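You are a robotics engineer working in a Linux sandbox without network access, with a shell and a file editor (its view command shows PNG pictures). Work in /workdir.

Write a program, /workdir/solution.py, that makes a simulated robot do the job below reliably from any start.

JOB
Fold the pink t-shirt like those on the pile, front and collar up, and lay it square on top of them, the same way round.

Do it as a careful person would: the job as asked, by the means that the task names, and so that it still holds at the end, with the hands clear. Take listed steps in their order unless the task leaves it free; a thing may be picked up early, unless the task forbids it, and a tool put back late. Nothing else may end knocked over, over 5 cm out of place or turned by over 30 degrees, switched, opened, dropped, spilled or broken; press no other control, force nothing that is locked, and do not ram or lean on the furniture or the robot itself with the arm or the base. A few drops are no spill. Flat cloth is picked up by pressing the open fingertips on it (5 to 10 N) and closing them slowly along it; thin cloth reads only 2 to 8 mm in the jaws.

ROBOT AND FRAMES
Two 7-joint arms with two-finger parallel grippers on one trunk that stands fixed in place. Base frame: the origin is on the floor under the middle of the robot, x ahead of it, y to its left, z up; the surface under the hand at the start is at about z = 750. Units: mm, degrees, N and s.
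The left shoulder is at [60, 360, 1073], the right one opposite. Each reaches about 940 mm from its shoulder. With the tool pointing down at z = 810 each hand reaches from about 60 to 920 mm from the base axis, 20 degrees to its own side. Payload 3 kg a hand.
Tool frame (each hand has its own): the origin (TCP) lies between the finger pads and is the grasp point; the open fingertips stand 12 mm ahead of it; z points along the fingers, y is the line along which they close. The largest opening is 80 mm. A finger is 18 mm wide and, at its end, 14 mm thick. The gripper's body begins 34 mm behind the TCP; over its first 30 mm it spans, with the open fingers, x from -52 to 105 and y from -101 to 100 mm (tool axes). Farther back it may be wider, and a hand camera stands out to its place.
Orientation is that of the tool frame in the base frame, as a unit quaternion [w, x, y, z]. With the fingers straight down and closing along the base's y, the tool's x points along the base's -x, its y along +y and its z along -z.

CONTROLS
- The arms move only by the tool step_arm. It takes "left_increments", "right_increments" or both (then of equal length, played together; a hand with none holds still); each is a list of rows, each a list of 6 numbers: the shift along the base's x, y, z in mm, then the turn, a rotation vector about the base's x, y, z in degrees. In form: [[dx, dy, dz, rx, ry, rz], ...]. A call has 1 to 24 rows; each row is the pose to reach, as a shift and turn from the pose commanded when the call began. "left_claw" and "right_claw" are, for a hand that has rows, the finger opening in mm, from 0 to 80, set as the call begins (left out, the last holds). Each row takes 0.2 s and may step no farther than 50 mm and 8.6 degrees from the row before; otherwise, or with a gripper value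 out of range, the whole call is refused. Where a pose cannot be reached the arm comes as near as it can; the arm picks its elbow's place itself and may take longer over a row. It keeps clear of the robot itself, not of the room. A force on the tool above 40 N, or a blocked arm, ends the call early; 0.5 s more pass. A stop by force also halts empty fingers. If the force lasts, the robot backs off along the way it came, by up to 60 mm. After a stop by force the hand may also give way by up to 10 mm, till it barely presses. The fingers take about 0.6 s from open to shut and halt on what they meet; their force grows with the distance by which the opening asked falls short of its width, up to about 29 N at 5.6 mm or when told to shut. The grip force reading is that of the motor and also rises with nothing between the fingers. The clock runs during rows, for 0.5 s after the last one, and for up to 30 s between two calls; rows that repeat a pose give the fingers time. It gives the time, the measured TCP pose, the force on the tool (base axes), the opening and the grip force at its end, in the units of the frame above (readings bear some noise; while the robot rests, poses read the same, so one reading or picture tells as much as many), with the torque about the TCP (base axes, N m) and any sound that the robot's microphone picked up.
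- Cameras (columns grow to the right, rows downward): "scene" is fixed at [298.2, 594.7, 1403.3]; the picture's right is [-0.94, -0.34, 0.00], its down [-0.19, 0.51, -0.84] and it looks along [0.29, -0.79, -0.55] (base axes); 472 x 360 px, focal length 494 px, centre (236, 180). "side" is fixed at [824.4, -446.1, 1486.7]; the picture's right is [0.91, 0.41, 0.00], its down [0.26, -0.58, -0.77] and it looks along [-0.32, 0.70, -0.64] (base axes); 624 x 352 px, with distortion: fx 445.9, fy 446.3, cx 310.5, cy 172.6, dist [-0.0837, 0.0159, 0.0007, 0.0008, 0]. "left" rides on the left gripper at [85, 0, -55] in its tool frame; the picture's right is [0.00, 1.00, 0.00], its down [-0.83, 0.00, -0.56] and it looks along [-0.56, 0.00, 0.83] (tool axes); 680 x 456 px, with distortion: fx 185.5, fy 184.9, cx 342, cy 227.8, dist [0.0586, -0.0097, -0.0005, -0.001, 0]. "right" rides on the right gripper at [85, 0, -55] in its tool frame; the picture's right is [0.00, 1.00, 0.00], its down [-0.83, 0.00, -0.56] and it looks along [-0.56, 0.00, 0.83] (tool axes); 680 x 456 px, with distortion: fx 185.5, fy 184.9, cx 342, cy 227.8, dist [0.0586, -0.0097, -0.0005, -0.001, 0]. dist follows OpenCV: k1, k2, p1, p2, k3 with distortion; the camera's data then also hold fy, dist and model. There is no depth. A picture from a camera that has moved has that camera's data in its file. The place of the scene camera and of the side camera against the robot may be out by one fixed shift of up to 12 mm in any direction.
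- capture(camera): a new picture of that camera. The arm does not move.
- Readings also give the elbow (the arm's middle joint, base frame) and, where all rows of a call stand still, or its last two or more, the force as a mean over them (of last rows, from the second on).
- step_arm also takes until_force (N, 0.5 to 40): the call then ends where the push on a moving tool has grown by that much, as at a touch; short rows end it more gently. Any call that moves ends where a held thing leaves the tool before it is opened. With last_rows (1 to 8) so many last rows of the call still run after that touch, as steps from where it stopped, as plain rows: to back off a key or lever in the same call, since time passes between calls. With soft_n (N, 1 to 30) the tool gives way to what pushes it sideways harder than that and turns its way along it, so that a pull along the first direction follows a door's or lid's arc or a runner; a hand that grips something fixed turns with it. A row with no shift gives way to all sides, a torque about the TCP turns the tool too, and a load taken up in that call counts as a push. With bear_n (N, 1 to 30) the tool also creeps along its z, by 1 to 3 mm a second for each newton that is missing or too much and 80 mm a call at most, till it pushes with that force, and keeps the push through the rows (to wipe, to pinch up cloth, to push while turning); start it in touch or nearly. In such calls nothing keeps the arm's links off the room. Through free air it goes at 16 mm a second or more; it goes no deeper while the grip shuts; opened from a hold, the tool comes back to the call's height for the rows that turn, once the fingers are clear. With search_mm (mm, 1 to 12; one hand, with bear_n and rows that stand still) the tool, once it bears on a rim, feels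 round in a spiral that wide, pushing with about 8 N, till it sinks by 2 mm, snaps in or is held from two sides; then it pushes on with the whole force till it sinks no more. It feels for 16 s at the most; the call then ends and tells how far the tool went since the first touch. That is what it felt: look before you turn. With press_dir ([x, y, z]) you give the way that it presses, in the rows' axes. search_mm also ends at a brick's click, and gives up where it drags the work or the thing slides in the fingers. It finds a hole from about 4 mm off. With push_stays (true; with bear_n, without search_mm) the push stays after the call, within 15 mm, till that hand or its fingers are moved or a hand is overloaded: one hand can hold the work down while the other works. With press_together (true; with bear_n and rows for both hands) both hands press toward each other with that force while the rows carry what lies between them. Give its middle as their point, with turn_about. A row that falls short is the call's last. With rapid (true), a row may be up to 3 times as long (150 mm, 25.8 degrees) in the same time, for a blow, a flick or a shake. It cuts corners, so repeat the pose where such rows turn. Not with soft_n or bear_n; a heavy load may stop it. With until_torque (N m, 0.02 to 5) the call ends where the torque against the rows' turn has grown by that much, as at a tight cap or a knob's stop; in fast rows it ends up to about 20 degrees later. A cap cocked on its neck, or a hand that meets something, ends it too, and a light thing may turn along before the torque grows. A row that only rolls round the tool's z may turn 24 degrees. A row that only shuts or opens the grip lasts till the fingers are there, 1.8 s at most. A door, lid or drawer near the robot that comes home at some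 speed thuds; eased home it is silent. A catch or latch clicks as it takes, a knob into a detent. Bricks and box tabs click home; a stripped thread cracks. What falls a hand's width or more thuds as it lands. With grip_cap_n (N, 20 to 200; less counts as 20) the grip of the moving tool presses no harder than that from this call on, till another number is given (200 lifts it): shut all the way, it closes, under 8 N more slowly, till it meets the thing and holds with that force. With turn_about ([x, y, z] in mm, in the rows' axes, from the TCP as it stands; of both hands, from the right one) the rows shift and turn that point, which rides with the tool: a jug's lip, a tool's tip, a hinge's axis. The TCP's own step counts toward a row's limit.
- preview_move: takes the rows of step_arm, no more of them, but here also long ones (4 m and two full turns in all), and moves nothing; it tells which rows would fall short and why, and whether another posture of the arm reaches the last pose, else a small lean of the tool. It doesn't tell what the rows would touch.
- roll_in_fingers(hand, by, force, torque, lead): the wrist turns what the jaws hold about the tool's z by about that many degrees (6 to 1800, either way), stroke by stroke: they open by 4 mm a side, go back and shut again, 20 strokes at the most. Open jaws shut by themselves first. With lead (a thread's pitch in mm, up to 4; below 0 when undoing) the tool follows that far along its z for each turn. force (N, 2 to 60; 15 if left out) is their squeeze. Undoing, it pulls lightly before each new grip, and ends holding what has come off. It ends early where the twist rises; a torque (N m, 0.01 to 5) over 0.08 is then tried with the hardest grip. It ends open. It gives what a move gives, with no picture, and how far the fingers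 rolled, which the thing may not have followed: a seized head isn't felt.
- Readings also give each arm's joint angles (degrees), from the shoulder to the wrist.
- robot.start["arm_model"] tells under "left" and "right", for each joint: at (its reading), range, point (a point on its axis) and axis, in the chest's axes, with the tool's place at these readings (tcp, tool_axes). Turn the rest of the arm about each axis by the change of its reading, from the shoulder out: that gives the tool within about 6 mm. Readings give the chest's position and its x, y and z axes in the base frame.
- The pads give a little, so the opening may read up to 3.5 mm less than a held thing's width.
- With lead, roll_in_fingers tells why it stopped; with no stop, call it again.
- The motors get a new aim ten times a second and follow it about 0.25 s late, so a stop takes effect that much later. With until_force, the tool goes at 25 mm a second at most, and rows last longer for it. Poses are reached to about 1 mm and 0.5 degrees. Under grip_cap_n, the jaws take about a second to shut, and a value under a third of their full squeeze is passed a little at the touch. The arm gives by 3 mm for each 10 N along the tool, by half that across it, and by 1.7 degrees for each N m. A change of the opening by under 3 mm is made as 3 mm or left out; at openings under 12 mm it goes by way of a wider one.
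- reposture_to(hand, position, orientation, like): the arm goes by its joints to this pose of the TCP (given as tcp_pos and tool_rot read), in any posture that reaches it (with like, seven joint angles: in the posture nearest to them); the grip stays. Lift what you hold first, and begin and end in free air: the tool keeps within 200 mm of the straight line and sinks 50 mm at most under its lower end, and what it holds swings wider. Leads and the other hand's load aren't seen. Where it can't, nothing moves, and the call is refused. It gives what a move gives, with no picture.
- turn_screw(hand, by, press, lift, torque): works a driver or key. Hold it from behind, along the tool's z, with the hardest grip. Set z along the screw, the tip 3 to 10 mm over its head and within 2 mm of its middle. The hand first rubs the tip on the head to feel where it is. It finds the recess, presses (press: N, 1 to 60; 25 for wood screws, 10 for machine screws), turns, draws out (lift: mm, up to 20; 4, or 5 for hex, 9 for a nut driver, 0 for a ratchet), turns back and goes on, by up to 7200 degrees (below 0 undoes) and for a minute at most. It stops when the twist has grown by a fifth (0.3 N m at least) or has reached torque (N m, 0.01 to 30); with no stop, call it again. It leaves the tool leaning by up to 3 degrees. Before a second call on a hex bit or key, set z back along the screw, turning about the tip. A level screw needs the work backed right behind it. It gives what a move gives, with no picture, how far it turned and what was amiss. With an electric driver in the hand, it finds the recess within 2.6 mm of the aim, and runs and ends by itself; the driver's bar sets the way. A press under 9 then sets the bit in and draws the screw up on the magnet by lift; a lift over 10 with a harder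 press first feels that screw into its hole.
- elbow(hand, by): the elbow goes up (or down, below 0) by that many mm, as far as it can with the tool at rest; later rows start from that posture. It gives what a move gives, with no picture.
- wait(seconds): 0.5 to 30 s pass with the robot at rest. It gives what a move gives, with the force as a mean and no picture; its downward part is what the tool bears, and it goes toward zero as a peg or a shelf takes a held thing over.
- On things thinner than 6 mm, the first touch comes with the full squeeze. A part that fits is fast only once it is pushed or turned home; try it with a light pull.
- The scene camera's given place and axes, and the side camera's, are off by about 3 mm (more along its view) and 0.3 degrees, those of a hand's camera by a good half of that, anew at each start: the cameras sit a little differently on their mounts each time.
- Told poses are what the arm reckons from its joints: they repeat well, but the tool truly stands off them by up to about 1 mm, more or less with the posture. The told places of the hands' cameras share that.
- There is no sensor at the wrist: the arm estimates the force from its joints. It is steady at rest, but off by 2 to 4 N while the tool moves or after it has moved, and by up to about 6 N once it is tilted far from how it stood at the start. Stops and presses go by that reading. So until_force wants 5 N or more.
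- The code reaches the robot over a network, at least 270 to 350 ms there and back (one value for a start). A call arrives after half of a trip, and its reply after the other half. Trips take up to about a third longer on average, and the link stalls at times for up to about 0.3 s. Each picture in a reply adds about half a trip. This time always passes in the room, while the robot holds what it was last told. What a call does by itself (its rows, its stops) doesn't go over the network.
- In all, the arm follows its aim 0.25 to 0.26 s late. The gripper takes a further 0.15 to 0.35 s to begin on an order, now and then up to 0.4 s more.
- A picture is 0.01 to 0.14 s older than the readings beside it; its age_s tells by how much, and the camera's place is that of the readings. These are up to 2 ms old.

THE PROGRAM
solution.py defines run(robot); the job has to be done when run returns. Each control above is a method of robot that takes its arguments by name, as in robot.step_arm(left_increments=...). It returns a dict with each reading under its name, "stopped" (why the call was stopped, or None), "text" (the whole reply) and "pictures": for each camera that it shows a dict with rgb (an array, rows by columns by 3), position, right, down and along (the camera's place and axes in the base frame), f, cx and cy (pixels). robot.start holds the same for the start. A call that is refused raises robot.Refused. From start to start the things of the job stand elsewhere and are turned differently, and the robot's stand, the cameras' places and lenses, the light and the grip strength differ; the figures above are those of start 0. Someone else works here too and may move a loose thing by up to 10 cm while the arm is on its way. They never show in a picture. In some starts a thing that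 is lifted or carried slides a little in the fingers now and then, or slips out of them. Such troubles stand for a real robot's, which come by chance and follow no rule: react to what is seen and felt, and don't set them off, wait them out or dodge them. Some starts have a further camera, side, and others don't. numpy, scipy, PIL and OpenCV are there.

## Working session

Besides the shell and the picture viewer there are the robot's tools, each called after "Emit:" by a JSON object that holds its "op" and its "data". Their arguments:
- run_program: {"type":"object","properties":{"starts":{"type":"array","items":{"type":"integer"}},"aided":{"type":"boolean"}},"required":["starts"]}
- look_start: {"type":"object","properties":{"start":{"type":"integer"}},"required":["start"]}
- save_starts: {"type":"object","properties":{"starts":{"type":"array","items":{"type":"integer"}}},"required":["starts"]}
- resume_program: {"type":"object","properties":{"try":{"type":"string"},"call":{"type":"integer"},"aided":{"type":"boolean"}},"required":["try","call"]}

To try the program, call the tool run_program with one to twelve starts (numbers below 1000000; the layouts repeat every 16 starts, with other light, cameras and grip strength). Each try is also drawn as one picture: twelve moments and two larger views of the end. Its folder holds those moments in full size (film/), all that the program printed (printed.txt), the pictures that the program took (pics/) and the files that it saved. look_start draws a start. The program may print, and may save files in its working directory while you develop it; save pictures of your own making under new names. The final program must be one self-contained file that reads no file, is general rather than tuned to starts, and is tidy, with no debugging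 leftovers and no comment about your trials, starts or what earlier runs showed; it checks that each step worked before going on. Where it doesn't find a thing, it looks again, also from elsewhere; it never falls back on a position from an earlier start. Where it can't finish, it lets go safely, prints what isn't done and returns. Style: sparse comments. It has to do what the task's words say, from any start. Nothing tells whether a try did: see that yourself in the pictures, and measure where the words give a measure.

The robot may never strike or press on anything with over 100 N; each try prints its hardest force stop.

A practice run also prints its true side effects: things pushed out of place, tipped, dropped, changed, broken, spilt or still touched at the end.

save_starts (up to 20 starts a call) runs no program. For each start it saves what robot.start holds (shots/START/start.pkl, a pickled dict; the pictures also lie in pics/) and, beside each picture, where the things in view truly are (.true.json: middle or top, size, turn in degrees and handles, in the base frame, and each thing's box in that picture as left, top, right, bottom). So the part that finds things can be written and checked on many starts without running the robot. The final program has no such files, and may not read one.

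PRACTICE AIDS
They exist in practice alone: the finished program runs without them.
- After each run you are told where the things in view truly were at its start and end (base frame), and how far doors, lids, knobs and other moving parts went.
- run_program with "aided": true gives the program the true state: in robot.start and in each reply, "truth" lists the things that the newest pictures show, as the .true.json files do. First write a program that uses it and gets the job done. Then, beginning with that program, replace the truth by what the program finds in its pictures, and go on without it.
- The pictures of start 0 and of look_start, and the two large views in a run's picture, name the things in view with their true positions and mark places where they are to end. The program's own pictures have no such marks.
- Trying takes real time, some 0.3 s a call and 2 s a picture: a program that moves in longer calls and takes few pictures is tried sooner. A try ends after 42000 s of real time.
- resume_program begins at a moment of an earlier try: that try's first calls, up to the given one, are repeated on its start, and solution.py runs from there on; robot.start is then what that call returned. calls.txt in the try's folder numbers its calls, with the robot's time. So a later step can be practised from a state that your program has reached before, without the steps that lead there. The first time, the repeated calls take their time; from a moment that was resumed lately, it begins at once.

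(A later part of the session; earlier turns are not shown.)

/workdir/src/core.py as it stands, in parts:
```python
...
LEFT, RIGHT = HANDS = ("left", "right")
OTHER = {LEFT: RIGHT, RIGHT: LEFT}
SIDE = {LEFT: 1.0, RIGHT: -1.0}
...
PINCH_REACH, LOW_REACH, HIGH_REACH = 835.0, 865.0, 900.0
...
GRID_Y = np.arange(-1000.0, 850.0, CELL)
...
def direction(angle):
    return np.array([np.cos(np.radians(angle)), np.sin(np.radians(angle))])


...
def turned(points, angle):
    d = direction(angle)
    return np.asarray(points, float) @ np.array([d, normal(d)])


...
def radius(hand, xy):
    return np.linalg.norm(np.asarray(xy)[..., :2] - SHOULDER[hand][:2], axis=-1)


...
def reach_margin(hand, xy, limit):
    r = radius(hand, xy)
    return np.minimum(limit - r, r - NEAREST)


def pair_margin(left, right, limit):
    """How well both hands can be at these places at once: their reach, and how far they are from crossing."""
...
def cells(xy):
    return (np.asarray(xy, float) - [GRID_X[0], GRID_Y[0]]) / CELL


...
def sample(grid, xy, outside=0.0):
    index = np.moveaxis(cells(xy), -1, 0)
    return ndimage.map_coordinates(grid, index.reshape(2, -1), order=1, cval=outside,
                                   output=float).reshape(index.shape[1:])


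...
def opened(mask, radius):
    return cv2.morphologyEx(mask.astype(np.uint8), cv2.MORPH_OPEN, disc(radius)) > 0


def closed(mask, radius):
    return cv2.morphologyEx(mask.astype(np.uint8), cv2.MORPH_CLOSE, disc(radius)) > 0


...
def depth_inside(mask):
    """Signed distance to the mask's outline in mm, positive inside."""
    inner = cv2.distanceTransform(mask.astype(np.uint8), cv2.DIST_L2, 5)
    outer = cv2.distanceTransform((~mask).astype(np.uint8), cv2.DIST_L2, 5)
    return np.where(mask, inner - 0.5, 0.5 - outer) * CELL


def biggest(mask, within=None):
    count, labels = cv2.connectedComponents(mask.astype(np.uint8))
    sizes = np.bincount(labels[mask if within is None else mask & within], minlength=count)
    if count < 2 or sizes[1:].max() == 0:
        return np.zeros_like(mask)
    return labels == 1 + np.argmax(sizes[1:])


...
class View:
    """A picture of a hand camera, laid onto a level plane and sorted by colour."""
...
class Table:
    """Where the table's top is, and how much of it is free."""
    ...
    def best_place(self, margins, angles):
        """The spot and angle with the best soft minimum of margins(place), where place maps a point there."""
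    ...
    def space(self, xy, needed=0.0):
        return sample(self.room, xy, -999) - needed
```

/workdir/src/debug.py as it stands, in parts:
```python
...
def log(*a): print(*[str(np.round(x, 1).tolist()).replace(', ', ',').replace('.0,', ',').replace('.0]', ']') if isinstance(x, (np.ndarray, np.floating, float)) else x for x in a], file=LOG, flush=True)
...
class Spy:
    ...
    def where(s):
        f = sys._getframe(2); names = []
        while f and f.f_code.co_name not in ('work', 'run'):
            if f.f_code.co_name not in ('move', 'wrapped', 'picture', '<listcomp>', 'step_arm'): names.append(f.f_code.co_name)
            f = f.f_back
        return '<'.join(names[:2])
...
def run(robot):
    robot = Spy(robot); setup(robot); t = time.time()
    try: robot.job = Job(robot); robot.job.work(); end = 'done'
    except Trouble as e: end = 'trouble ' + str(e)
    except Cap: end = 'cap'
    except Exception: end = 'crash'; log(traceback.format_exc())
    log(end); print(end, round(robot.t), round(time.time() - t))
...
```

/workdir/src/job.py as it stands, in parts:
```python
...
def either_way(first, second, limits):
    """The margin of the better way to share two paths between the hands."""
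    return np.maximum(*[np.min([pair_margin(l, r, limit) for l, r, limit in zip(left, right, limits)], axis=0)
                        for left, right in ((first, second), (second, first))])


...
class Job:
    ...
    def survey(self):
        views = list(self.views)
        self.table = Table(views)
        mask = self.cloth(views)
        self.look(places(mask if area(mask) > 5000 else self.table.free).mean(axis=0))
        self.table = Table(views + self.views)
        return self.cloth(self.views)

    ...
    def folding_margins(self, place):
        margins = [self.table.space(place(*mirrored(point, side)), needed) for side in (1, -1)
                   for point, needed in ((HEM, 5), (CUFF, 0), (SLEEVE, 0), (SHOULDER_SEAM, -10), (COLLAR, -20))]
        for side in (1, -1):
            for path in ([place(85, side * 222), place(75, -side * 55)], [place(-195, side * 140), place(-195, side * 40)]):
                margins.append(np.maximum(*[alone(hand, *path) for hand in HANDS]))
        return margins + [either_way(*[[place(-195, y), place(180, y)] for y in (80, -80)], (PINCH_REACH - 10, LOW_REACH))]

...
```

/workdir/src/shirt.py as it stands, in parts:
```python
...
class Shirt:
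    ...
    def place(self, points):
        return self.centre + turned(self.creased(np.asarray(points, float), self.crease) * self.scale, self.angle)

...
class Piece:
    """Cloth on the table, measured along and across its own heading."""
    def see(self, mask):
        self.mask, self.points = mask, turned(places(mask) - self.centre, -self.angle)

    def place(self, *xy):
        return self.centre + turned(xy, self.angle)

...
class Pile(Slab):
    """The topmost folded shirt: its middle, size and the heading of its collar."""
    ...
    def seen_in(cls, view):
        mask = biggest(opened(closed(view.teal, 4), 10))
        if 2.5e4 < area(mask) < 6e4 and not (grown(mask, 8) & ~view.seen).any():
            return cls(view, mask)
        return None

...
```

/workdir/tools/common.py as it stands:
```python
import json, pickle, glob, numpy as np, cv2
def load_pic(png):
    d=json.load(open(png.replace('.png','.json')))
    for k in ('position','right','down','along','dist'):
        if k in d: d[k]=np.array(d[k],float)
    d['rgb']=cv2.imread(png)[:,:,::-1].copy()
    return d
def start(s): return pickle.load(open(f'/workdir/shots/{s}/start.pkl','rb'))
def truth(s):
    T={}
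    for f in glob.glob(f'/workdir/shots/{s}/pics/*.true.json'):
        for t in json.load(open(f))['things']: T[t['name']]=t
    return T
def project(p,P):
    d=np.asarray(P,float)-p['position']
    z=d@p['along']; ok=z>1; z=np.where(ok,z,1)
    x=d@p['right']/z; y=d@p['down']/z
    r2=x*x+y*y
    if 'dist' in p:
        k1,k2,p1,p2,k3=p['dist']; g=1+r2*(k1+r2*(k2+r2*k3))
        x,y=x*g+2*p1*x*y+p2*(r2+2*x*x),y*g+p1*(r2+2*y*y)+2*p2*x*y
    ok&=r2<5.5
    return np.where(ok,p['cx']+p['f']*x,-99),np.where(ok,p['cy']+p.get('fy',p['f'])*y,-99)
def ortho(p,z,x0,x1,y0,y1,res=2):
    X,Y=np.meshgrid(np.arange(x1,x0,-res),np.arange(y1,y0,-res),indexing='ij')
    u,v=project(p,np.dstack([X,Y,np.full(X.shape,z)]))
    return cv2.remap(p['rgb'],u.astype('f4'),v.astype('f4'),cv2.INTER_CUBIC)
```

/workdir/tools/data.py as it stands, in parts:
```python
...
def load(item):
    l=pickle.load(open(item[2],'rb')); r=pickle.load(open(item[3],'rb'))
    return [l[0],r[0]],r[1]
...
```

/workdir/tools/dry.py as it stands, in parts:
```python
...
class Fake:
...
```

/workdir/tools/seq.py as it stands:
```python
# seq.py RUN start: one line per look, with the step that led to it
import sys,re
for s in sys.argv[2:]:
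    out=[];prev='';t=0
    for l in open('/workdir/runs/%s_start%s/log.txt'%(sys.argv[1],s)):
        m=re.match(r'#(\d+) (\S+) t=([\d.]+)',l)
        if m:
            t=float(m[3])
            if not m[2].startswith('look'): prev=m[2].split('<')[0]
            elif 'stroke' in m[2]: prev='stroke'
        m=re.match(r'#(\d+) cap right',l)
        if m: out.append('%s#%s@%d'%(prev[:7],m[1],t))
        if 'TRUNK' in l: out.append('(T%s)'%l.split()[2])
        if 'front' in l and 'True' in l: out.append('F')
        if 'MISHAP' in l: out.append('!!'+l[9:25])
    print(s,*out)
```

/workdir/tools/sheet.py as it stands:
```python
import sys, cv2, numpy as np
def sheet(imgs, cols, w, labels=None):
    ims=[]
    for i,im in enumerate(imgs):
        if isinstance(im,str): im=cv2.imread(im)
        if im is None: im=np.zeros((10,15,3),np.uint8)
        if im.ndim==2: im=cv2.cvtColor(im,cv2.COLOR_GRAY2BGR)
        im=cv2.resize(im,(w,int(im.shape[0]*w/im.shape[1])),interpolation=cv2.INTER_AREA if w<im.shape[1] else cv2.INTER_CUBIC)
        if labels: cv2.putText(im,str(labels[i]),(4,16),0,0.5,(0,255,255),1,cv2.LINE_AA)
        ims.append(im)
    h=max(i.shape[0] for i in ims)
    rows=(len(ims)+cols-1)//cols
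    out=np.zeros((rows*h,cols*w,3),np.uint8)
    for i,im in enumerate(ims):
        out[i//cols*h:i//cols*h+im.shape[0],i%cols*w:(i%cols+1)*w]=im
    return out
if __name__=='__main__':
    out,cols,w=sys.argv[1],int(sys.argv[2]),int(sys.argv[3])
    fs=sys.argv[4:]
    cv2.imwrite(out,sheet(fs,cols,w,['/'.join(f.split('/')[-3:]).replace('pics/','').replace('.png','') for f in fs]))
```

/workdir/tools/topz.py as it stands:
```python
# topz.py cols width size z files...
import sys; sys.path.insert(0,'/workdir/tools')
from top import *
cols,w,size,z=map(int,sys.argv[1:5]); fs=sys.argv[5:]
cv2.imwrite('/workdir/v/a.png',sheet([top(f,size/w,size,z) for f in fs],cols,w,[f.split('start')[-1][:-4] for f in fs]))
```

View /workdir/v/a.png

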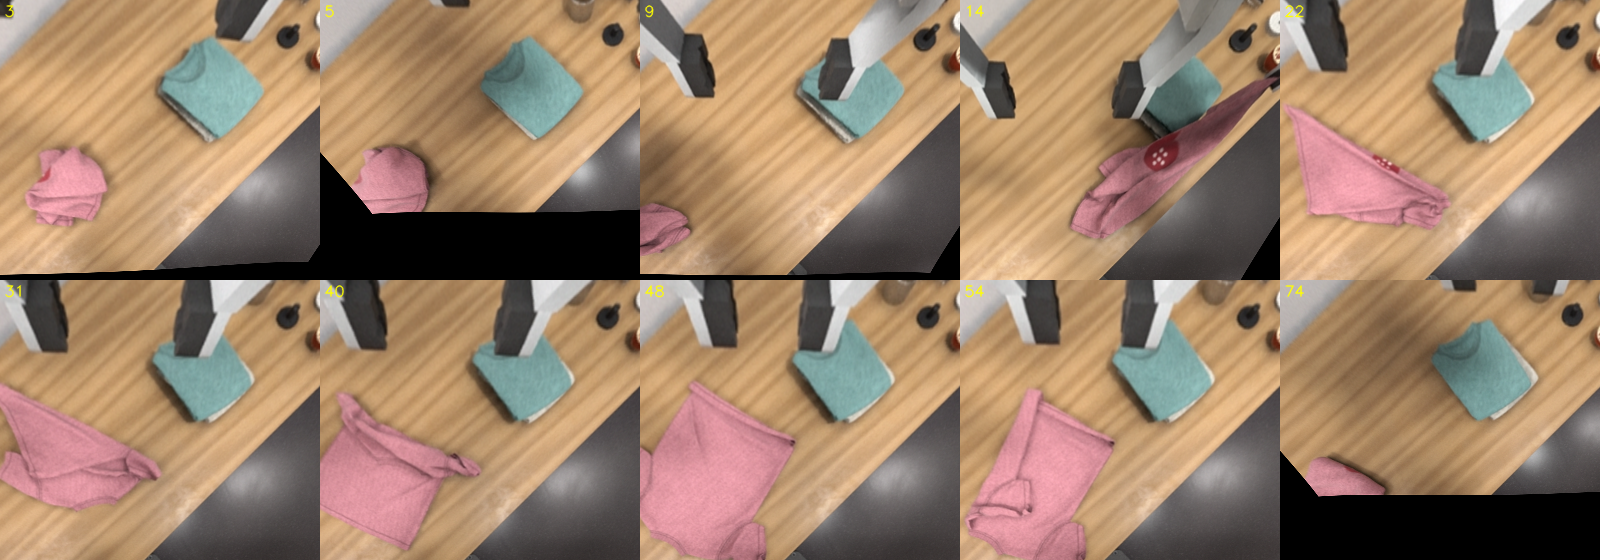

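```bash
cd /workdir && cat tools/trail.py tools/clear.py; cat tools/hemf.py; ls shots | wc -l; python - <<'E'
import sys; sys.path.insert(0,'/workdir/tools')
from common import *
for n in range(16):
    T=truth(n)
    print(n, [(k[:10], [int(x) for x in t.get('centre',t.get('middle',[0,0,0]))[:2]], int(t['size'][2]) if 'size' in t else None) for k,t in T.items() if 'pink' not in k and 'cream' not in k])
E
```

```text
# trail.py RUN nth...: trailing ends with the place of the pinch
import sys,glob,re; sys.path.insert(0,'/workdir/tools')
from top import *
ims=[];names=[]; nth=[int(x) for x in sys.argv[2:]]
for d in sorted(glob.glob('/workdir/runs/%s_*'%sys.argv[1]),key=lambda d:int(d.split('start')[1])):
    L=open(d+'/log.txt').read().split('\n'); k=-1
    for i,l in enumerate(L):
        m=re.match(r'#(\d+) take_lowest',l)
        if m:
            fs=glob.glob(d+'/cap%03d_*.pkl'%(int(m[1])+1)); pl=[x for x in L[i:] if 'pinch<take' in x]
            if not fs or not pl: continue
            k+=1
            if k not in nth: continue
            g=eval(re.search(r'[lr] (\[.*?\])',pl[0])[1])
            c=np.array([g[0]+40,g[1]+(-110 if 'left' in fs[0] else 110)]); res=440/400
            im=top(fs[0],res,440,centre=c)
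            cv2.drawMarker(im,(int((c[1]+220-g[1])/res),int((c[0]+220-g[0])/res)),(255,255,255),0,10,1)
            ims.append(im); names.append(d.split('start')[1]+' '+str(g))
cv2.imwrite('/workdir/v/a.png',sheet(ims,4 if len(ims)<13 else 6,400 if len(ims)<13 else 280,names))
import pickle,glob,re,sys,runpy,numpy as np
g=runpy.run_path('/workdir/src/core.py'); globals().update({k:v for k,v in g.items() if not k.startswith('__')})
D=[d for f in sorted(glob.glob('/workdir/runs/011*/probe.pkl')) for d in pickle.load(open(f,'rb'))]
def segs(hand,pos,rot,swing):
    S=SHOULDER[hand]; z=rot[:,2]; F=pos-207*z; arm=F-S; u=unit(arm-(arm@z)*z); W=F-88*u
    d=np.linalg.norm(W-S); e=(W-S)/d; a=(326.6**2-392.8**2+d*d)/(2*d); h=np.sqrt(max(326.6**2-a*a,0))
    up=unit(np.array([0,0,1.])-e[2]*e); out=np.cross(up,e)*SIDE[hand]
    E=S+a*e+h*(np.cos(np.radians(swing))*up+np.sin(np.radians(swing))*out)
    return dict(fore=(E,W),wrist=(W,F),link=(F,pos-100*z),hand=(pos-65*z-70*rot[:,1],pos-65*z+70*rot[:,1]),cam=(pos-60*z,pos-60*z+80*rot[:,0]))
def dist(a,b):
    t=np.linspace(0,1,9)[:,None]; A=a[0]+t*(a[1]-a[0]); B=b[0]+t*(b[1]-b[0])
    return np.linalg.norm(A[:,None]-B[None],axis=2).min()
if __name__=='__main__':
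    import collections
    print(len(D),D[0]['keys'].keys())
    print(collections.Counter(re.sub(r'[\d.]+','N',d['text'])[:110] for d in D).most_common(8))
    use=[d for d in D if 'in reach' in d['text'] or 'other arm' in d['text']]
    ok=np.array(['in reach' in d['text'] for d in use]); print(len(use),ok.mean())
    for swing in (0,15,30,45):
        X=[]
        for d in use:
            L,R=(segs(h,*d['pose'][h],swing) for h in HANDS)
            X.append([min(dist(L[a],R[b]),dist(L[b],R[a])) for a,b in [('fore','fore'),('fore','wrist'),('fore','link'),('wrist','wrist'),('hand','hand'),('hand','link'),('fore','hand')]])
        X=np.array(X); m=X[:,:4].min(1)
        print(swing,[(t,int(((m>=t)&(m<t+15)).sum()),round(ok[(m>=t)&(m<t+15)].mean(),2)) for t in range(0,240,15) if ((m>=t)&(m<t+15)).any()])
import sys,re,glob,subprocess
fs=[]
for run in sys.argv[1:]:
  for d in sorted(glob.glob('/workdir/runs/%s_*'%run)):
    last=None;want=False
    for l in open(d+'/log.txt'):
        m=re.match(r'#(\d+) cap right',l)
        if m:
            last=d+'/cap%03d_right.pkl'%int(m[1])
            if want: fs.append(last); want=False
        if 'hemfold' in l: fs.append(last); want=True; print(d[-3:],l.strip())
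subprocess.run(['python','/workdir/tools/topz.py','6','280','540','760']+fs[:24])
16
0 [('folded tea', [540, -415], 21), ('perforated', [605, -660], 50), ('light swit', [986, 200], None)]
1 [('folded tea', [640, -415], 21)]
2 [('folded tea', [540, -664], 21)]
3 []
4 [('folded tea', [958, -53], 21)]
5 [('folded tea', [540, -714], 21)]
6 [('folded tea', [590, -614], 21)]
7 [('folded tea', [540, -614], 21)]
8 [('folded tea', [887, -124], 21)]
9 [('folded tea', [590, -664], 21)]
10 [('folded tea', [490, -614], 21)]
11 [('folded tea', [490, -615], 21)]
12 [('folded tea', [540, -415], 21), ('light swit', [986, 200], None)]
13 [('folded tea', [640, -614], 21)]
14 [('folded tea', [490, -614], 21)]
15 [('folded tea', [640, -664], 21)]
```

```bash
cd /workdir && cat tools/margins.py; python - <<'E'
import sys; sys.path.insert(0,'/workdir/tools')
from common import *
from sheet import sheet
import pickle,glob
exec(''.join(open('/workdir/src/%s.py'%n).read() for n in('core','shirt')))
ims=[];names=[]
for d in sorted(glob.glob('runs/020_*')):
    s=int(d.split('start')[1]); st=start(s%16)
    views=[View(st['pictures'][h]) for h in HANDS]+[View(pickle.load(open(f,'rb'))[0]) for f in sorted(glob.glob(d+'/cap00[23]*'))]
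    T=Table(views)
    p=pickle.load(open(sorted(glob.glob(d+'/cap00[45]*'))[0],'rb'))[0]
    v=View(p,32); pile=Pile.seen_in(v)
    im=np.where(views[-1].seen[...,None],views[-1].rgb,views[-2].rgb); im=np.where((v.seen&(GRID_Y[None,:]<-250))[...,None],v.rgb,im).clip(0,255).astype(np.uint8)[...,::-1].copy()
    cv2.drawContours(im,cv2.findContours(T.free.astype(np.uint8),cv2.RETR_LIST,1)[0],-1,(0,255,0),2)
    away=-depth_inside(pile.mask)
    out=[]
    for holder in HANDS:
      for extra in (0,1):
        taker=OTHER[holder]; space=T.space
        sc, spot, angle = T.best_place(lambda place: [
            reach_margin(holder, place(0, 0), 860), reach_margin(holder, place(600, 0), LOW_REACH),
            pair_margin(*[place(330, 0), place(600, 0)][::-1 if holder == LEFT else 1], PINCH_REACH),
            reach_margin(taker, place(100, 0), 800), radius(taker, place(100, 0)) - 350, radius(holder, place(600, 0)) - 350,
            space(place(0, 0), 60), space(place(150, 0), 100), space(place(340, 0), 80), space(place(600, 0), -190)]+extra*[sample(away,place(x,0))-m for x,m in ((470,90),(600,70))],
            SIDE[holder] * 90 + np.arange(-45, 46, 15))
        e=spot+600*direction(angle)
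        cv2.arrowedLine(im,tuple(cells(spot)[::-1].astype(int)),tuple(cells(e)[::-1].astype(int)),(255,0,0) if extra else (0,0,255),3,tipLength=.05)
        out.append((holder[0],round(sc),int(angle),int(sample(away,np.array([spot+x*direction(angle) for x in (340,470,600)])).min())))
    print(s,out)
    ims.append(im[::-1,::-1].copy()); names.append(str(s))
cv2.imwrite('v/a.png',sheet(ims,3,520,names))
E
```

```text
import sys,runpy,numpy as np
sys.path.insert(0,'/workdir/tools')
from dry import Fake
src=''.join(open('/workdir/src/%s.py'%n).read() for n in('core','shirt','job')); exec(src)
for n in map(int,sys.argv[1:]):
    j=Job(Fake(n)); j.survey()
    for BOTH_HANDS in (False,True):
      out=[]
      for side in (1,-1):
        f=lambda place: j.folding_margins(place)+[pair_margin(place(-180, side * 145), place(-180, -side * 145), LOW_REACH), pair_margin(place(235, side * 145), place(235, -side * 145), HIGH_REACH) + 15]
        s,c,a=j.table.best_place(f,np.arange(-80,81,5)+(0 if side>0 else 180))
        m=np.array([float(np.ravel(x)[0]) for x in f(lambda *xy: c[None]+turned(xy,a))])
        out+=[side,round(s),c,a,'sp',m[:10].min().round(),'sd',m[10:-3].min().round(),'hf',m[-3].round(),'lay',m[-2:].min().round(),'|']
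      print(n,int(BOTH_HANDS),*out)
144 [('l', 88, 75, 483), ('l', 88, 75, 483), ('r', 92, -75, 8), ('r', 64, -60, 177)]
145 [('l', 74, 90, 489), ('l', 74, 90, 489), ('r', 75, -90, -65), ('r', 37, -60, 121)]
146 [('l', 51, 60, 527), ('l', 51, 60, 527), ('r', 29, -105, 47), ('r', 15, -45, 248)]
148 [('l', 18, 120, 411), ('l', 18, 120, 411), ('r', 20, -60, 65), ('r', 6, -60, 95)]
149 [('l', 31, 60, 545), ('l', 31, 60, 545), ('r', 14, -105, 72), ('r', 5, -105, 92)]
150 [('l', 58, 60, 517), ('l', 58, 60, 517), ('r', 40, -105, 44), ('r', 14, -60, 101)]
151 [('l', 70, 60, 511), ('l', 70, 60, 511), ('r', 46, -90, -35), ('r', 32, -45, 253)]
152 [('l', 35, 105, 391), ('l', 35, 105, 391), ('r', 65, -60, 29), ('r', 23, -75, 136)]
153 [('l', 42, 60, 539), ('l', 42, 60, 539), ('r', 24, -105, 70), ('r', 14, -120, 110)]
156 [('l', 87, 75, 483), ('l', 87, 75, 483), ('r', 90, -75, 8), ('r', 63, -60, 176)]
157 [('l', 43, 60, 527), ('l', 43, 60, 527), ('r', 31, -105, 70), ('r', 25, -120, 120)]
159 [('l', 30, 60, 549), ('l', 30, 60, 549), ('r', 16, -120, 144), ('r', 16, -120, 144)]
```

View /workdir/v/a.png

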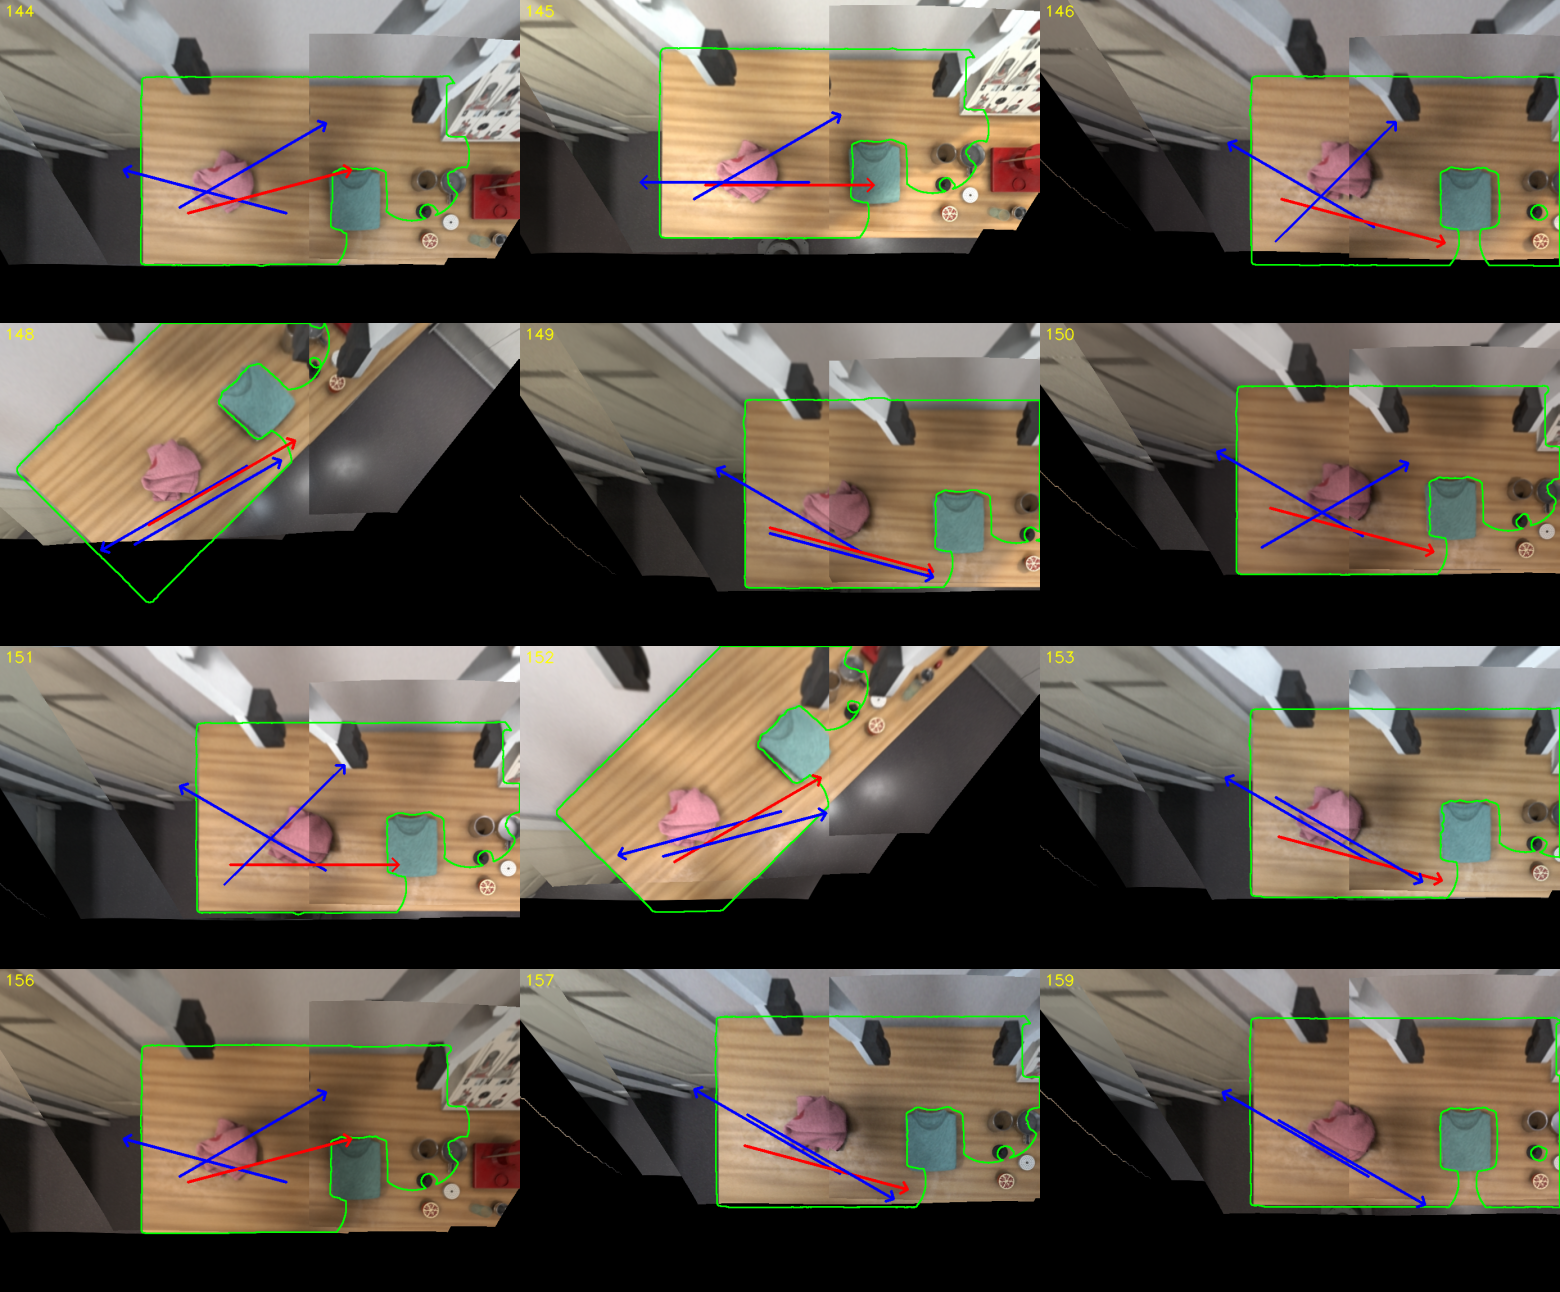

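```bash
cd /workdir && cat tools/stackstat.py; python - <<'E'
import pickle,glob
f=sorted(glob.glob('/workdir/runs/020_start157/cap*'))[-1]
print(pickle.load(open(f,'rb'))[1])
E
python tools/seq.py 020 144 145 146 148 149 150 151 152 153 156 157 159
```

```text
import sys,pickle,glob,re,numpy as np
src=''.join(open('/workdir/src/%s.py'%n).read() for n in('core','shirt','job')); exec(src)
run=sys.argv[1]
for d in sorted(glob.glob('/workdir/runs/%s_*'%run)):
    L=open(d+'/log.txt').read().split('\n'); hit=False
    for l in L:
        m=re.match(r'  PILE \[(\S+),(\S+)\] angle (\S+) LxW (\S+) (\S+)',l)
        if m: P=[float(x) for x in m.groups()]
        if re.match(r'#\d+ stack ',l) or re.match(r'#\d+ (lay_on|carry)',l): hit=True
        m=re.match(r'#(\d+) cap right',l)
        if m and hit:
            hit=False; pic,t=pickle.load(open('%s/cap%03d_right.pkl'%(d,int(m[1])),'rb')); v=View(pic,54)
            mask=biggest(closed(opened(v.pink,3),4)); s=Slab(mask,P[2])
            vee=[s.end(-1,y*(s.width/2-25))-s.end(-1,0) for y in(1,-1)]
            zone=np.stack(np.meshgrid(np.linspace(-s.length/2+20,s.length/2-60,80),np.linspace(-55,55,56)),-1); pts=s.centre+turned(zone,s.angle)
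            red=np.log(v.rgb[...,0]+4); prt=grown(closed((v.red>0.85)&v.seen,8),6)
            valley=cv2.morphologyEx(cv2.GaussianBlur(red,(0,0),1.0),cv2.MORPH_BLACKHAT,disc(20))
            val=sample(valley,pts)[sample(prt,pts)<0.1]
            print(d[-3:],m[1],'pile',P,'off',turned(s.centre-P[:2],-P[2]).round(),'ang %.1f'%wrap(s.angle-P[2]),'LxW %d %d over %d fill %.2f'%(s.length,s.width,s.overhang,s.fill),'vee',np.round(vee),'valley',np.percentile(val,[80,90,97]).round(2),'print %d'%area(closed((v.red>0.85)&mask,8)), 'top',t['top_z'])
{'name': 'pink t-shirt', 'centre': [628.0, -619.0, 805.0], 'corners': [[553.0, -521.0, 816.0], [548.0, -716.0, 804.0], [746.0, -712.0, 795.0], [757.0, -534.0, 792.0]], 'top_z': 835.0, 'own_corners': [[750.0, -539.0, 796.0], [733.0, -692.0, 805.0], [608.0, -595.0, 801.0], [606.0, -665.0, 805.0]], 'lies_open': 0.28, 'neck': [741.0, -613.0, 795.0]}
144 #3@2 view_fr#5@6 (T14.3) take_lo#10@23 stretch#23@57 (T23.1) stretch#31@82 (T21.4) stretch#39@105 (T7.0) lay_by_#46@125 (T2.9) fold#52@137 fold#58@148 fold#64@159 fold#71@177 view_fr#73@180 view_fr#80@199 flaws#82@201 flaws#84@203 F view_fr#87@210 flaws#89@213 flaws#91@214 F !!a part of it sti (T5.7) take_lo#104@255 stretch#113@278 (T27.8) stretch#122@305 (T10.6) lay_by_#129@327 (T2.6)
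145 #3@2 view_fr#5@6 (T12.6) take_lo#10@23 stretch#23@63 (T20.8) stretch#31@85 (T24.5) take_lo#44@123 stretch#52@143 (T27.4) stretch#60@164 (T10.3) lay_by_#68@189 (T3.1) fold#74@201 fold#80@212 fold#86@225 fold#93@239 view_fr#95@242 view_fr#102@263 flaws#104@264 flaws#106@266 F view_fr#109@273 flaws#111@274 flaws#113@276 F
146 #3@2 view_fr#5@6 (T12.3) take_lo#14@41 stretch#22@60 (T24.9) stretch#30@88 (T8.0) lay_by_#37@110 (T3.9) fold#44@125 fold#51@142 fold#59@163 view_fr#61@166 view_fr#70@189 flaws#72@191 flaws#74@193 F view_fr#77@199 flaws#79@201 flaws#81@203 F !!its size differs (T5.9) take_lo#96@242 stretch#105@264 (T27.7) !!the cloth slippe stretch#122@305 (T33.2)
148 #3@2 view_fr#5@5 (T13.9) take_lo#10@22 stretch#24@61 (T21.6) stretch#32@82 (T33.3) take_lo#37@99 stretch#50@137 (T28.5) take_lo#55@155 stretch#69@198 (T27.4) stretch#77@222 (T8.3) lay_by_#84@241 (T3.2) F F lay_by_#92@262 (T4.6) fold#98@274 fold#105@288 fold#112@305 fold#120@331
149 #3@2 view_fr#5@5 (T14.4) take_lo#14@31 stretch#22@50 (T25.9) stretch#31@75 (T25.0) put_dow#42@103 (T17.6) take_lo#52@137 stretch#60@156 (T29.6) stretch#68@180 (T8.4) lay_by_#75@202 (T2.7) F F lay_by_#82@221 (T2.4) fold#88@234 fold#94@252 fold#100@267 view_fr#102@270 view_fr#109@290 flaws#111@292 flaws#113@294 view_fr#116@299 flaws#118@301 flaws#120@303 F
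150 #3@2 view_fr#5@5 (T14.8) take_lo#14@34 stretch#22@55 (T22.2) stretch#30@78 (T16.5) stretch#40@102 (T11.8) lay_by_#47@119 (T4.1) fold#53@131 fold#59@146 fold#65@161 fold#72@180 view_fr#74@182 view_fr#81@201 flaws#83@203 flaws#85@204 F view_fr#88@210 flaws#90@212 flaws#92@213 F !!it is not square (T6.4) take_lo#104@253 stretch#112@274 (T33.9) stretch#120@296 (T7.1) F lay_by_#128@318 (T3.4)
151 #3@2 view_fr#5@5 (T14.0) take_lo#15@40 stretch#24@63 (T30.8) stretch#33@83 (T7.2) lay_by_#42@108 (T5.1) lay_by_#50@135 (T2.8) fold#56@147 fold#63@168 fold#69@179 fold#76@195 view_fr#78@198 view_fr#85@218 flaws#87@220 flaws#89@222 F view_fr#92@229 flaws#94@231 flaws#96@233 F
152 #3@2 view_fr#5@5 (T12.7) take_lo#9@17 stretch#22@54 (T22.0) stretch#31@78 (T20.9) stretch#40@98 (T12.5) lay_by_#48@122 (T3.2) fold#54@137 fold#60@150 fold#66@160 fold#72@179 view_fr#74@182 view_fr#83@207 F F
153 #3@2 view_fr#5@6 (T12.2) take_lo#14@41 stretch#22@64 (T27.9) take_lo#35@101 stretch#44@125 (T27.9) stretch#53@151 (T32.3) put_dow#64@176 (T16.8) take_lo#77@208 stretch#85@231 (T30.6) stretch#93@254 (T12.3) lay_by_#100@273 (T2.1) F F lay_by_#107@297 (T2.3) fold#113@309 fold#119@323
156 #3@1 view_fr#5@5 (T12.7) take_lo#10@23 stretch#23@63 (T22.3) stretch#31@86 (T30.8) take_lo#42@114 stretch#50@136 (T19.8) stretch#59@160 (T10.5) lay_by_#66@182 (T3.4) fold#72@198 fold#78@215 fold#85@233 view_fr#87@237 view_fr#95@258 flaws#97@260 flaws#99@262 F view_fr#102@270 flaws#104@272 flaws#106@274 F
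157 #3@2 view_fr#5@5 (T12.5) take_lo#13@30 stretch#21@52 (T8.4) lay_by_#28@71 (T3.0) fold#34@85 fold#40@97 fold#46@113 view_fr#48@115 view_fr#55@136 flaws#57@138 flaws#59@140 F view_fr#62@148 flaws#64@151 flaws#66@152 F
159 #3@2 view_fr#5@5 (T13.8) take_lo#14@40 stretch#22@63 (T26.6) take_lo#30@94 stretch#38@112 (T9.4) F lay_by_#45@135 (T2.5) fold#51@152 fold#57@165 fold#63@182 fold#69@206 view_fr#71@209 view_fr#79@231 flaws#81@233 flaws#83@236 F view_fr#86@243 flaws#88@245 flaws#90@247 F
```

```bash
cd /workdir && python - <<'E'
import sys,re,glob,subprocess
fs=[]
for d in sorted(glob.glob('/workdir/runs/020_*')):
    last=None;seq=[];on=False
    L=open(d+'/log.txt').read().split('\n')
    caps=[]
    for l in L:
        m=re.match(r'#(\d+) cap right',l)
        if m:
            last=d+'/cap%03d_right.pkl'%int(m[1])
            if on: caps.append(last)
        if l.startswith('  sleeve') and not on: on=True; caps=[last]
        if 'SLAB' in l and on and len(caps)>2:
            on=False; seq=caps; break
    if seq: fs.append(seq)
out=[]
for s in fs[:8]: out+= (s+[s[-1]]*5)[:4] if len(s)<=4 else s[:2]+s[-2:]
subprocess.run(['python','/workdir/tools/topz.py','8','230','560','760']+out)
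E
```

```text
(no output)
```

View /workdir/v/a.png

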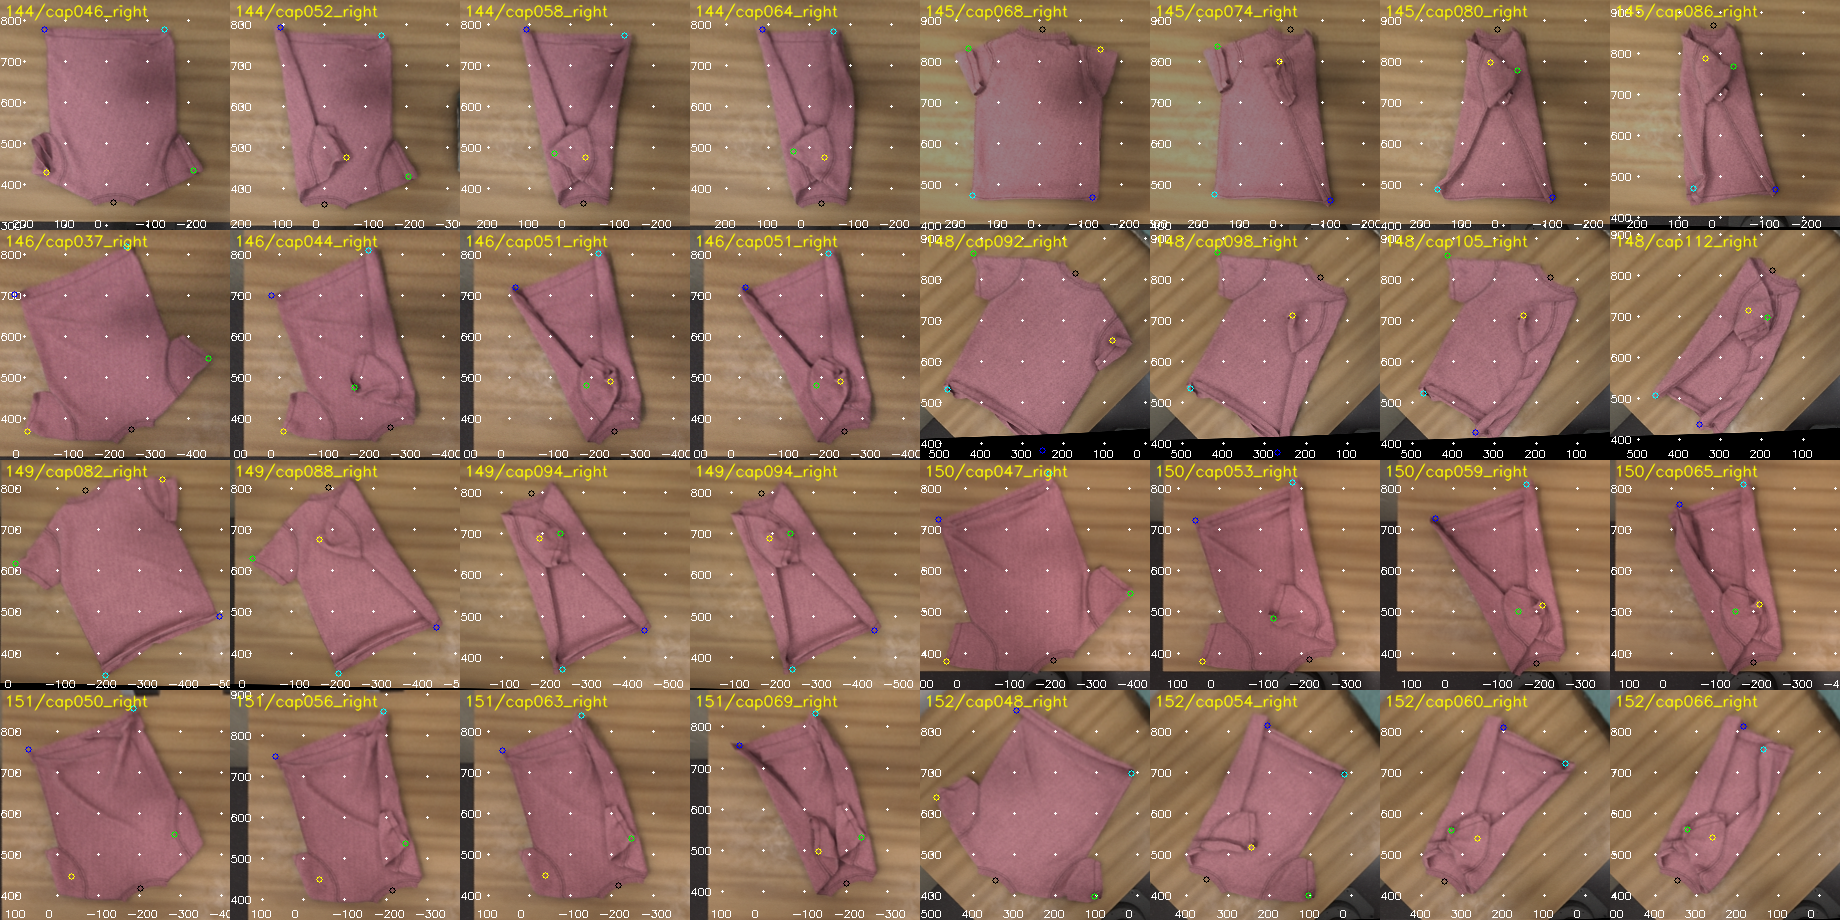

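```bash
cd /workdir && cat > tools/margins.py <<'E'
import sys,runpy,numpy as np
sys.path.insert(0,'/workdir/tools')
from dry import Fake
src=''.join(open('/workdir/src/%s.py'%n).read() for n in('core','shirt','job')); exec(src)
for n in map(int,sys.argv[1:]):
    j=Job(Fake(n)); j.survey()
    for both in ((),(1,),(-1,),(1,-1)):
      out=[]
      for side in (1,-1):
        two=lambda place:[either_way([place(85,s*222),place(75,-s*25)],[place(-190,s*140),place(-190,s*48)],(PINCH_REACH,LOW_REACH)) for s in both]
        f=lambda place: j.folding_margins(place)+[pair_margin(place(-170, side * 145), place(-170, -side * 145), LOW_REACH), pair_margin(place(235, side * 145), place(235, -side * 145), HIGH_REACH) + 15]+two(place)
        s,c,a=j.table.best_place(f,np.arange(-80,81,5)+(0 if side>0 else 180))
        m=np.array([float(np.ravel(x)[0]) for x in f(lambda *xy: c[None]+turned(xy,a))])
        out+=['%3d'%s,c.astype(int),a,'sp',m[:10].min().round(),'sd',m[10:14].min().round(),'hf',m[14].round(),'lay',m[15:17].min().round(),'two',m[17:].round(),'|']
      if both in((),(1,-1)): print(n,len(both),*out)
E
python tools/margins.py 0 1 2 4 5 6 7 8 9 10 13 15
```

```text
0 0  41 [640   0] 0 sp 61.0 sd 90.0 hf 55.0 lay 72.0 two [] |  26 [600   0] 180 sp 51.0 sd 63.0 hf 38.0 lay 98.0 two [] |
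0 2 -34 [580 -20] -65 sp -19.0 sd -2.0 hf -16.0 lay -5.0 two [ -2. 103.] | -29 [580 -30] 220 sp -15.0 sd -0.0 hf 4.0 lay 52.0 two [-9.  4.] |
1 0  12 [670   0] 0 sp 27.0 sd 64.0 hf 27.0 lay 43.0 two [] |   0 [630   0] 180 sp 29.0 sd 36.0 hf 10.0 lay 94.0 two [] |
1 2 -51 [610  20] 70 sp -34.0 sd -21.0 hf -27.0 lay -29.0 two [124. -21.] | -51 [640  70] 115 sp -43.0 sd -14.0 hf -28.0 lay -17.0 two [116. -14.] |
2 0  34 [ 610 -220] 20 sp 55.0 sd 92.0 hf 43.0 lay 90.0 two [] |  36 [ 560 -190] 200 sp 63.0 sd 96.0 hf 52.0 lay 57.0 two [] |
2 2 -32 [ 550 -140] -35 sp -17.0 sd 63.0 hf -5.0 lay -8.0 two [39. -4.] | -30 [ 530 -150] 225 sp -15.0 sd 86.0 hf 2.0 lay 36.0 two [-14.  61.] |
4 0   9 [640 280] -30 sp 38.0 sd 67.0 hf 17.0 lay 56.0 two [] | -14 [600 330] 145 sp -1.0 sd 54.0 hf -6.0 lay 23.0 two [] |
4 2 -86 [530 260] 35 sp -74.0 sd 128.0 hf -69.0 lay -65.0 two [-43.   5.] | -69 [600 200] 120 sp -45.0 sd 33.0 hf -41.0 lay -43.0 two [ 74. -53.] |
5 0  18 [ 610 -280] 25 sp 40.0 sd 92.0 hf 27.0 lay 89.0 two [] |  16 [ 600 -240] 210 sp 44.0 sd 50.0 hf 23.0 lay 79.0 two [] |
5 2 -45 [ 550 -170] -30 sp -24.0 sd 80.0 hf -15.0 lay -12.0 two [ 13. -34.] | -41 [ 530 -190] 230 sp -22.0 sd 72.0 hf -19.0 lay -5.0 two [-22.  59.] |
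6 0  25 [ 640 -170] 20 sp 36.0 sd 99.0 hf 43.0 lay 54.0 two [] |  26 [ 590 -140] 200 sp 43.0 sd 58.0 hf 51.0 lay 84.0 two [] |
6 2 -34 [600 -90] -30 sp -14.0 sd 51.0 hf -9.0 lay -13.0 two [-2. -9.] | -34 [ 590 -110] 235 sp -18.0 sd 10.0 hf -13.0 lay 9.0 two [-16.  89.] |
7 0  44 [ 620 -180] 20 sp 68.0 sd 108.0 hf 53.0 lay 75.0 two [] |  43 [ 570 -170] 200 sp 77.0 sd 82.0 hf 54.0 lay 65.0 two [] |
7 2 -19 [ 560 -100] -35 sp -2.0 sd 65.0 hf 12.0 lay 5.0 two [35.  8.] | -18 [ 540 -110] 225 sp 0.0 sd 62.0 hf 10.0 lay 53.0 two [-0. 49.] |
8 0  33 [630 210] -25 sp 63.0 sd 94.0 hf 39.0 lay 63.0 two [] |  14 [600 250] 150 sp 32.0 sd 51.0 hf 22.0 lay 76.0 two [] |
8 2 -45 [550 150] 40 sp -34.0 sd 65.0 hf -18.0 lay -26.0 two [13. 53.] | -39 [580 140] 125 sp -23.0 sd 31.0 hf -19.0 lay -2.0 two [ 97. -21.] |
9 0  20 [ 640 -210] 25 sp 30.0 sd 84.0 hf 39.0 lay 53.0 two [] |  23 [ 600 -180] 205 sp 46.0 sd 47.0 hf 41.0 lay 100.0 two [] |
9 2 -44 [ 590 -120] -30 sp -26.0 sd 48.0 hf -17.0 lay -19.0 two [ 21. -18.] | -43 [ 590 -140] 235 sp -22.0 sd 21.0 hf -18.0 lay -1.0 two [-30.  97.] |
10 0  50 [ 590 -190] 15 sp 78.0 sd 71.0 hf 60.0 lay 114.0 two [] |  45 [ 570 -170] 200 sp 95.0 sd 82.0 hf 54.0 lay 65.0 two [] |
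10 2  -9 [ 530 -120] -40 sp 12.0 sd 70.0 hf 16.0 lay 8.0 two [61. 21.] |  -6 [ 500 -130] 220 sp 15.0 sd 112.0 hf 17.0 lay 67.0 two [ 9. 35.] |
13 0   5 [ 660 -140] 15 sp 17.0 sd 61.0 hf 23.0 lay 39.0 two [] |   5 [ 610 -110] 195 sp 24.0 sd 43.0 hf 30.0 lay 89.0 two [] |
13 2 -47 [620 -80] -25 sp -36.0 sd 54.0 hf -12.0 lay -14.0 two [-21. -26.] | -48 [640 -80] 245 sp -24.0 sd -18.0 hf -30.0 lay -20.0 two [-17. 118.] |
15 0   0 [ 670 -200] 25 sp 12.0 sd 54.0 hf 19.0 lay 22.0 two [] |   1 [ 620 -180] 205 sp 18.0 sd 28.0 hf 24.0 lay 80.0 two [] |
15 2 -54 [ 620 -110] -25 sp -38.0 sd 43.0 hf -28.0 lay -27.0 two [ -6. -35.] | -55 [ 620 -130] 240 sp -41.0 sd -10.0 hf -27.0 lay -17.0 two [-36. 112.] |
```

```bash
cd /workdir && cat > tools/profile.py <<'E'
# profile.py RUN: half widths along the trunk after each side-fold step
import sys,re,glob,pickle
exec(''.join(open('/workdir/src/%s.py'%n).read() for n in('core','shirt')))
X=[-185,-140,-90,-40,10,60,110,150]
for d in sorted(glob.glob('/workdir/runs/%s_*'%sys.argv[1])):
    step=None; L=open(d+'/log.txt').read().split('\n')
    for l in L:
        m=re.match(r'  TRUNK err \S+ \[(\S+),(\S+)\] (\S+)',l)
        if m: P=Piece(); P.centre=np.array([float(m[1]),float(m[2])]); P.angle=float(m[3])
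        m=re.match(r'  (sleeve|hemfold) (-?1)',l)
        if m: step=(m[1][:3],int(m[2]))
        m=re.match(r'#(\d+) cap right',l)
        if m and step:
            n=int(m[1]); vs=[View(pickle.load(open(f,'rb'))[0]) for f in (d+'/cap%03d_left.pkl'%(n-1),d+'/cap%03d_right.pkl'%n)]
            P.see(biggest(closed(opened(np.any([v.pink for v in vs],0)&~np.any([v.wood for v in vs],0),3),4)))
            def w(s):
                o=[]
                for x in X:
                    try:o.append(int(s*P.side(s,x,8)))
                    except Mishap:o.append(0)
                return ' '.join('%3d'%v for v in o)
            print(d[-3:],'%3d'%n,step[0],'%2d'%step[1],w(step[1]),' | other',w(-step[1])); step=None
E
python tools/profile.py 020
```

```text
144  52 sle -1 122 112 106 101  93  89  84  78  | other 151 155 155 154 154 174 204 201
144  58 sle  1 133 125 117 106 100  94  89  85  | other 122 112 104  97  87  78  70  59
144  64 hem  1  71  83  95  98  98  94  89  85  | other 126 114 104  95  85  77  70  59
145  74 sle -1 125 115 109 100  93  86  81  77  | other 155 152 150 148 145 155 177 188
145  80 sle  1 149 126 118 107  99  95  92  88  | other 127 115 105  96  82  71  59  51
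145  86 hem  1  77  86  90  93  95  97  97  92  | other 137 121 106  92  77  64  51  43
146  44 sle  1 126 118 110 105  98  96  92  89  | other 145 146 147 149 153 213 242 200
146  51 sle -1 123 116 106  98  94  92  90  86  | other 122 116 107 101  93  89  85  79
148  98 sle -1 141 126 117 108 101  94  89  84  | other 150 151 154 157 159 219 244 179
148 105 hem -1  98 101 104 105 102  96  89  84  | other 142 144 148 151 153 218 237 167
148 112 sle  1 107 104  97  94  91  89  87  84  | other  92  96  99 101  98  90  83  76
149  88 sle -1 124 117 109 101  95  89  86  84  | other 158 158 155 152 150 200 228 172
149  94 sle  1 125 118 111 103  98  93  90  86  | other 123 116 108 100  92  84  79  72
150  53 sle  1 127 116 108 100  94  89  86  80  | other 148 147 147 149 154 213 248 213
150  59 sle -1 129 122 114 105  98  93  90  85  | other 124 114 105  96  90  82  75  69
150  65 hem -1  87  85  94  93  93  92  91  87  | other 123 113 105  96  91  83  76  68
151  56 sle  1 142 127 119 113 104 100  97  93  | other 143 140 143 144 147 188 184 179
151  63 hem  1  84  98 106 108 105 102  98  93  | other 138 136 141 143 146 188 184 179
151  69 sle -1 118 110 104  98  94  89  87  84  | other  82  94 102 104  99  93  87  81
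152  54 sle -1 110 107 100  94  90  88  89  82  | other 155 154 155 154 154 214 235 189
152  60 sle  1 129 124 113 102  97  96  93  89  | other 107 105  99  92  88  85  84  78
152  66 hem  1  83  88  95  99 100  98  94  89  | other  98  96  92  88  86  84  84  78
153 113 sle -1 127 119 112 104  97  91  85  81  | other 150 151 149 151 147 194 223 187
153 119 sle  1 123 116 109 101  94  89  86  82  | other 125 117 109 101  92  84  74  66
156  72 sle -1 116 108 101  96  91  85  84  76  | other 153 154 154 155 156 212 249 198
156  78 sle  1 127 123 114 107 102 100  98  92  | other 114 105  97  92  86  77  74  66
157  34 sle  1 122 119 112 107 101  98  95  91  | other 156 153 155 155 156 220 235 187
157  40 sle -1 105 104  98  96  91  89  89  86  | other 118 116 109 102  94  89  85  80
159  51 sle  1 134 138 113 102  98  95  91  88  | other 158 149 150 150 151 212 240 176
159  57 hem  1  82  88  94  96  97  98  97  97  | other 174 161 158 154 152 210 239 172
159  63 sle -1 119 113 106 102  99  96  94  89  | other  81  85  89  89  89  87  84  81
```

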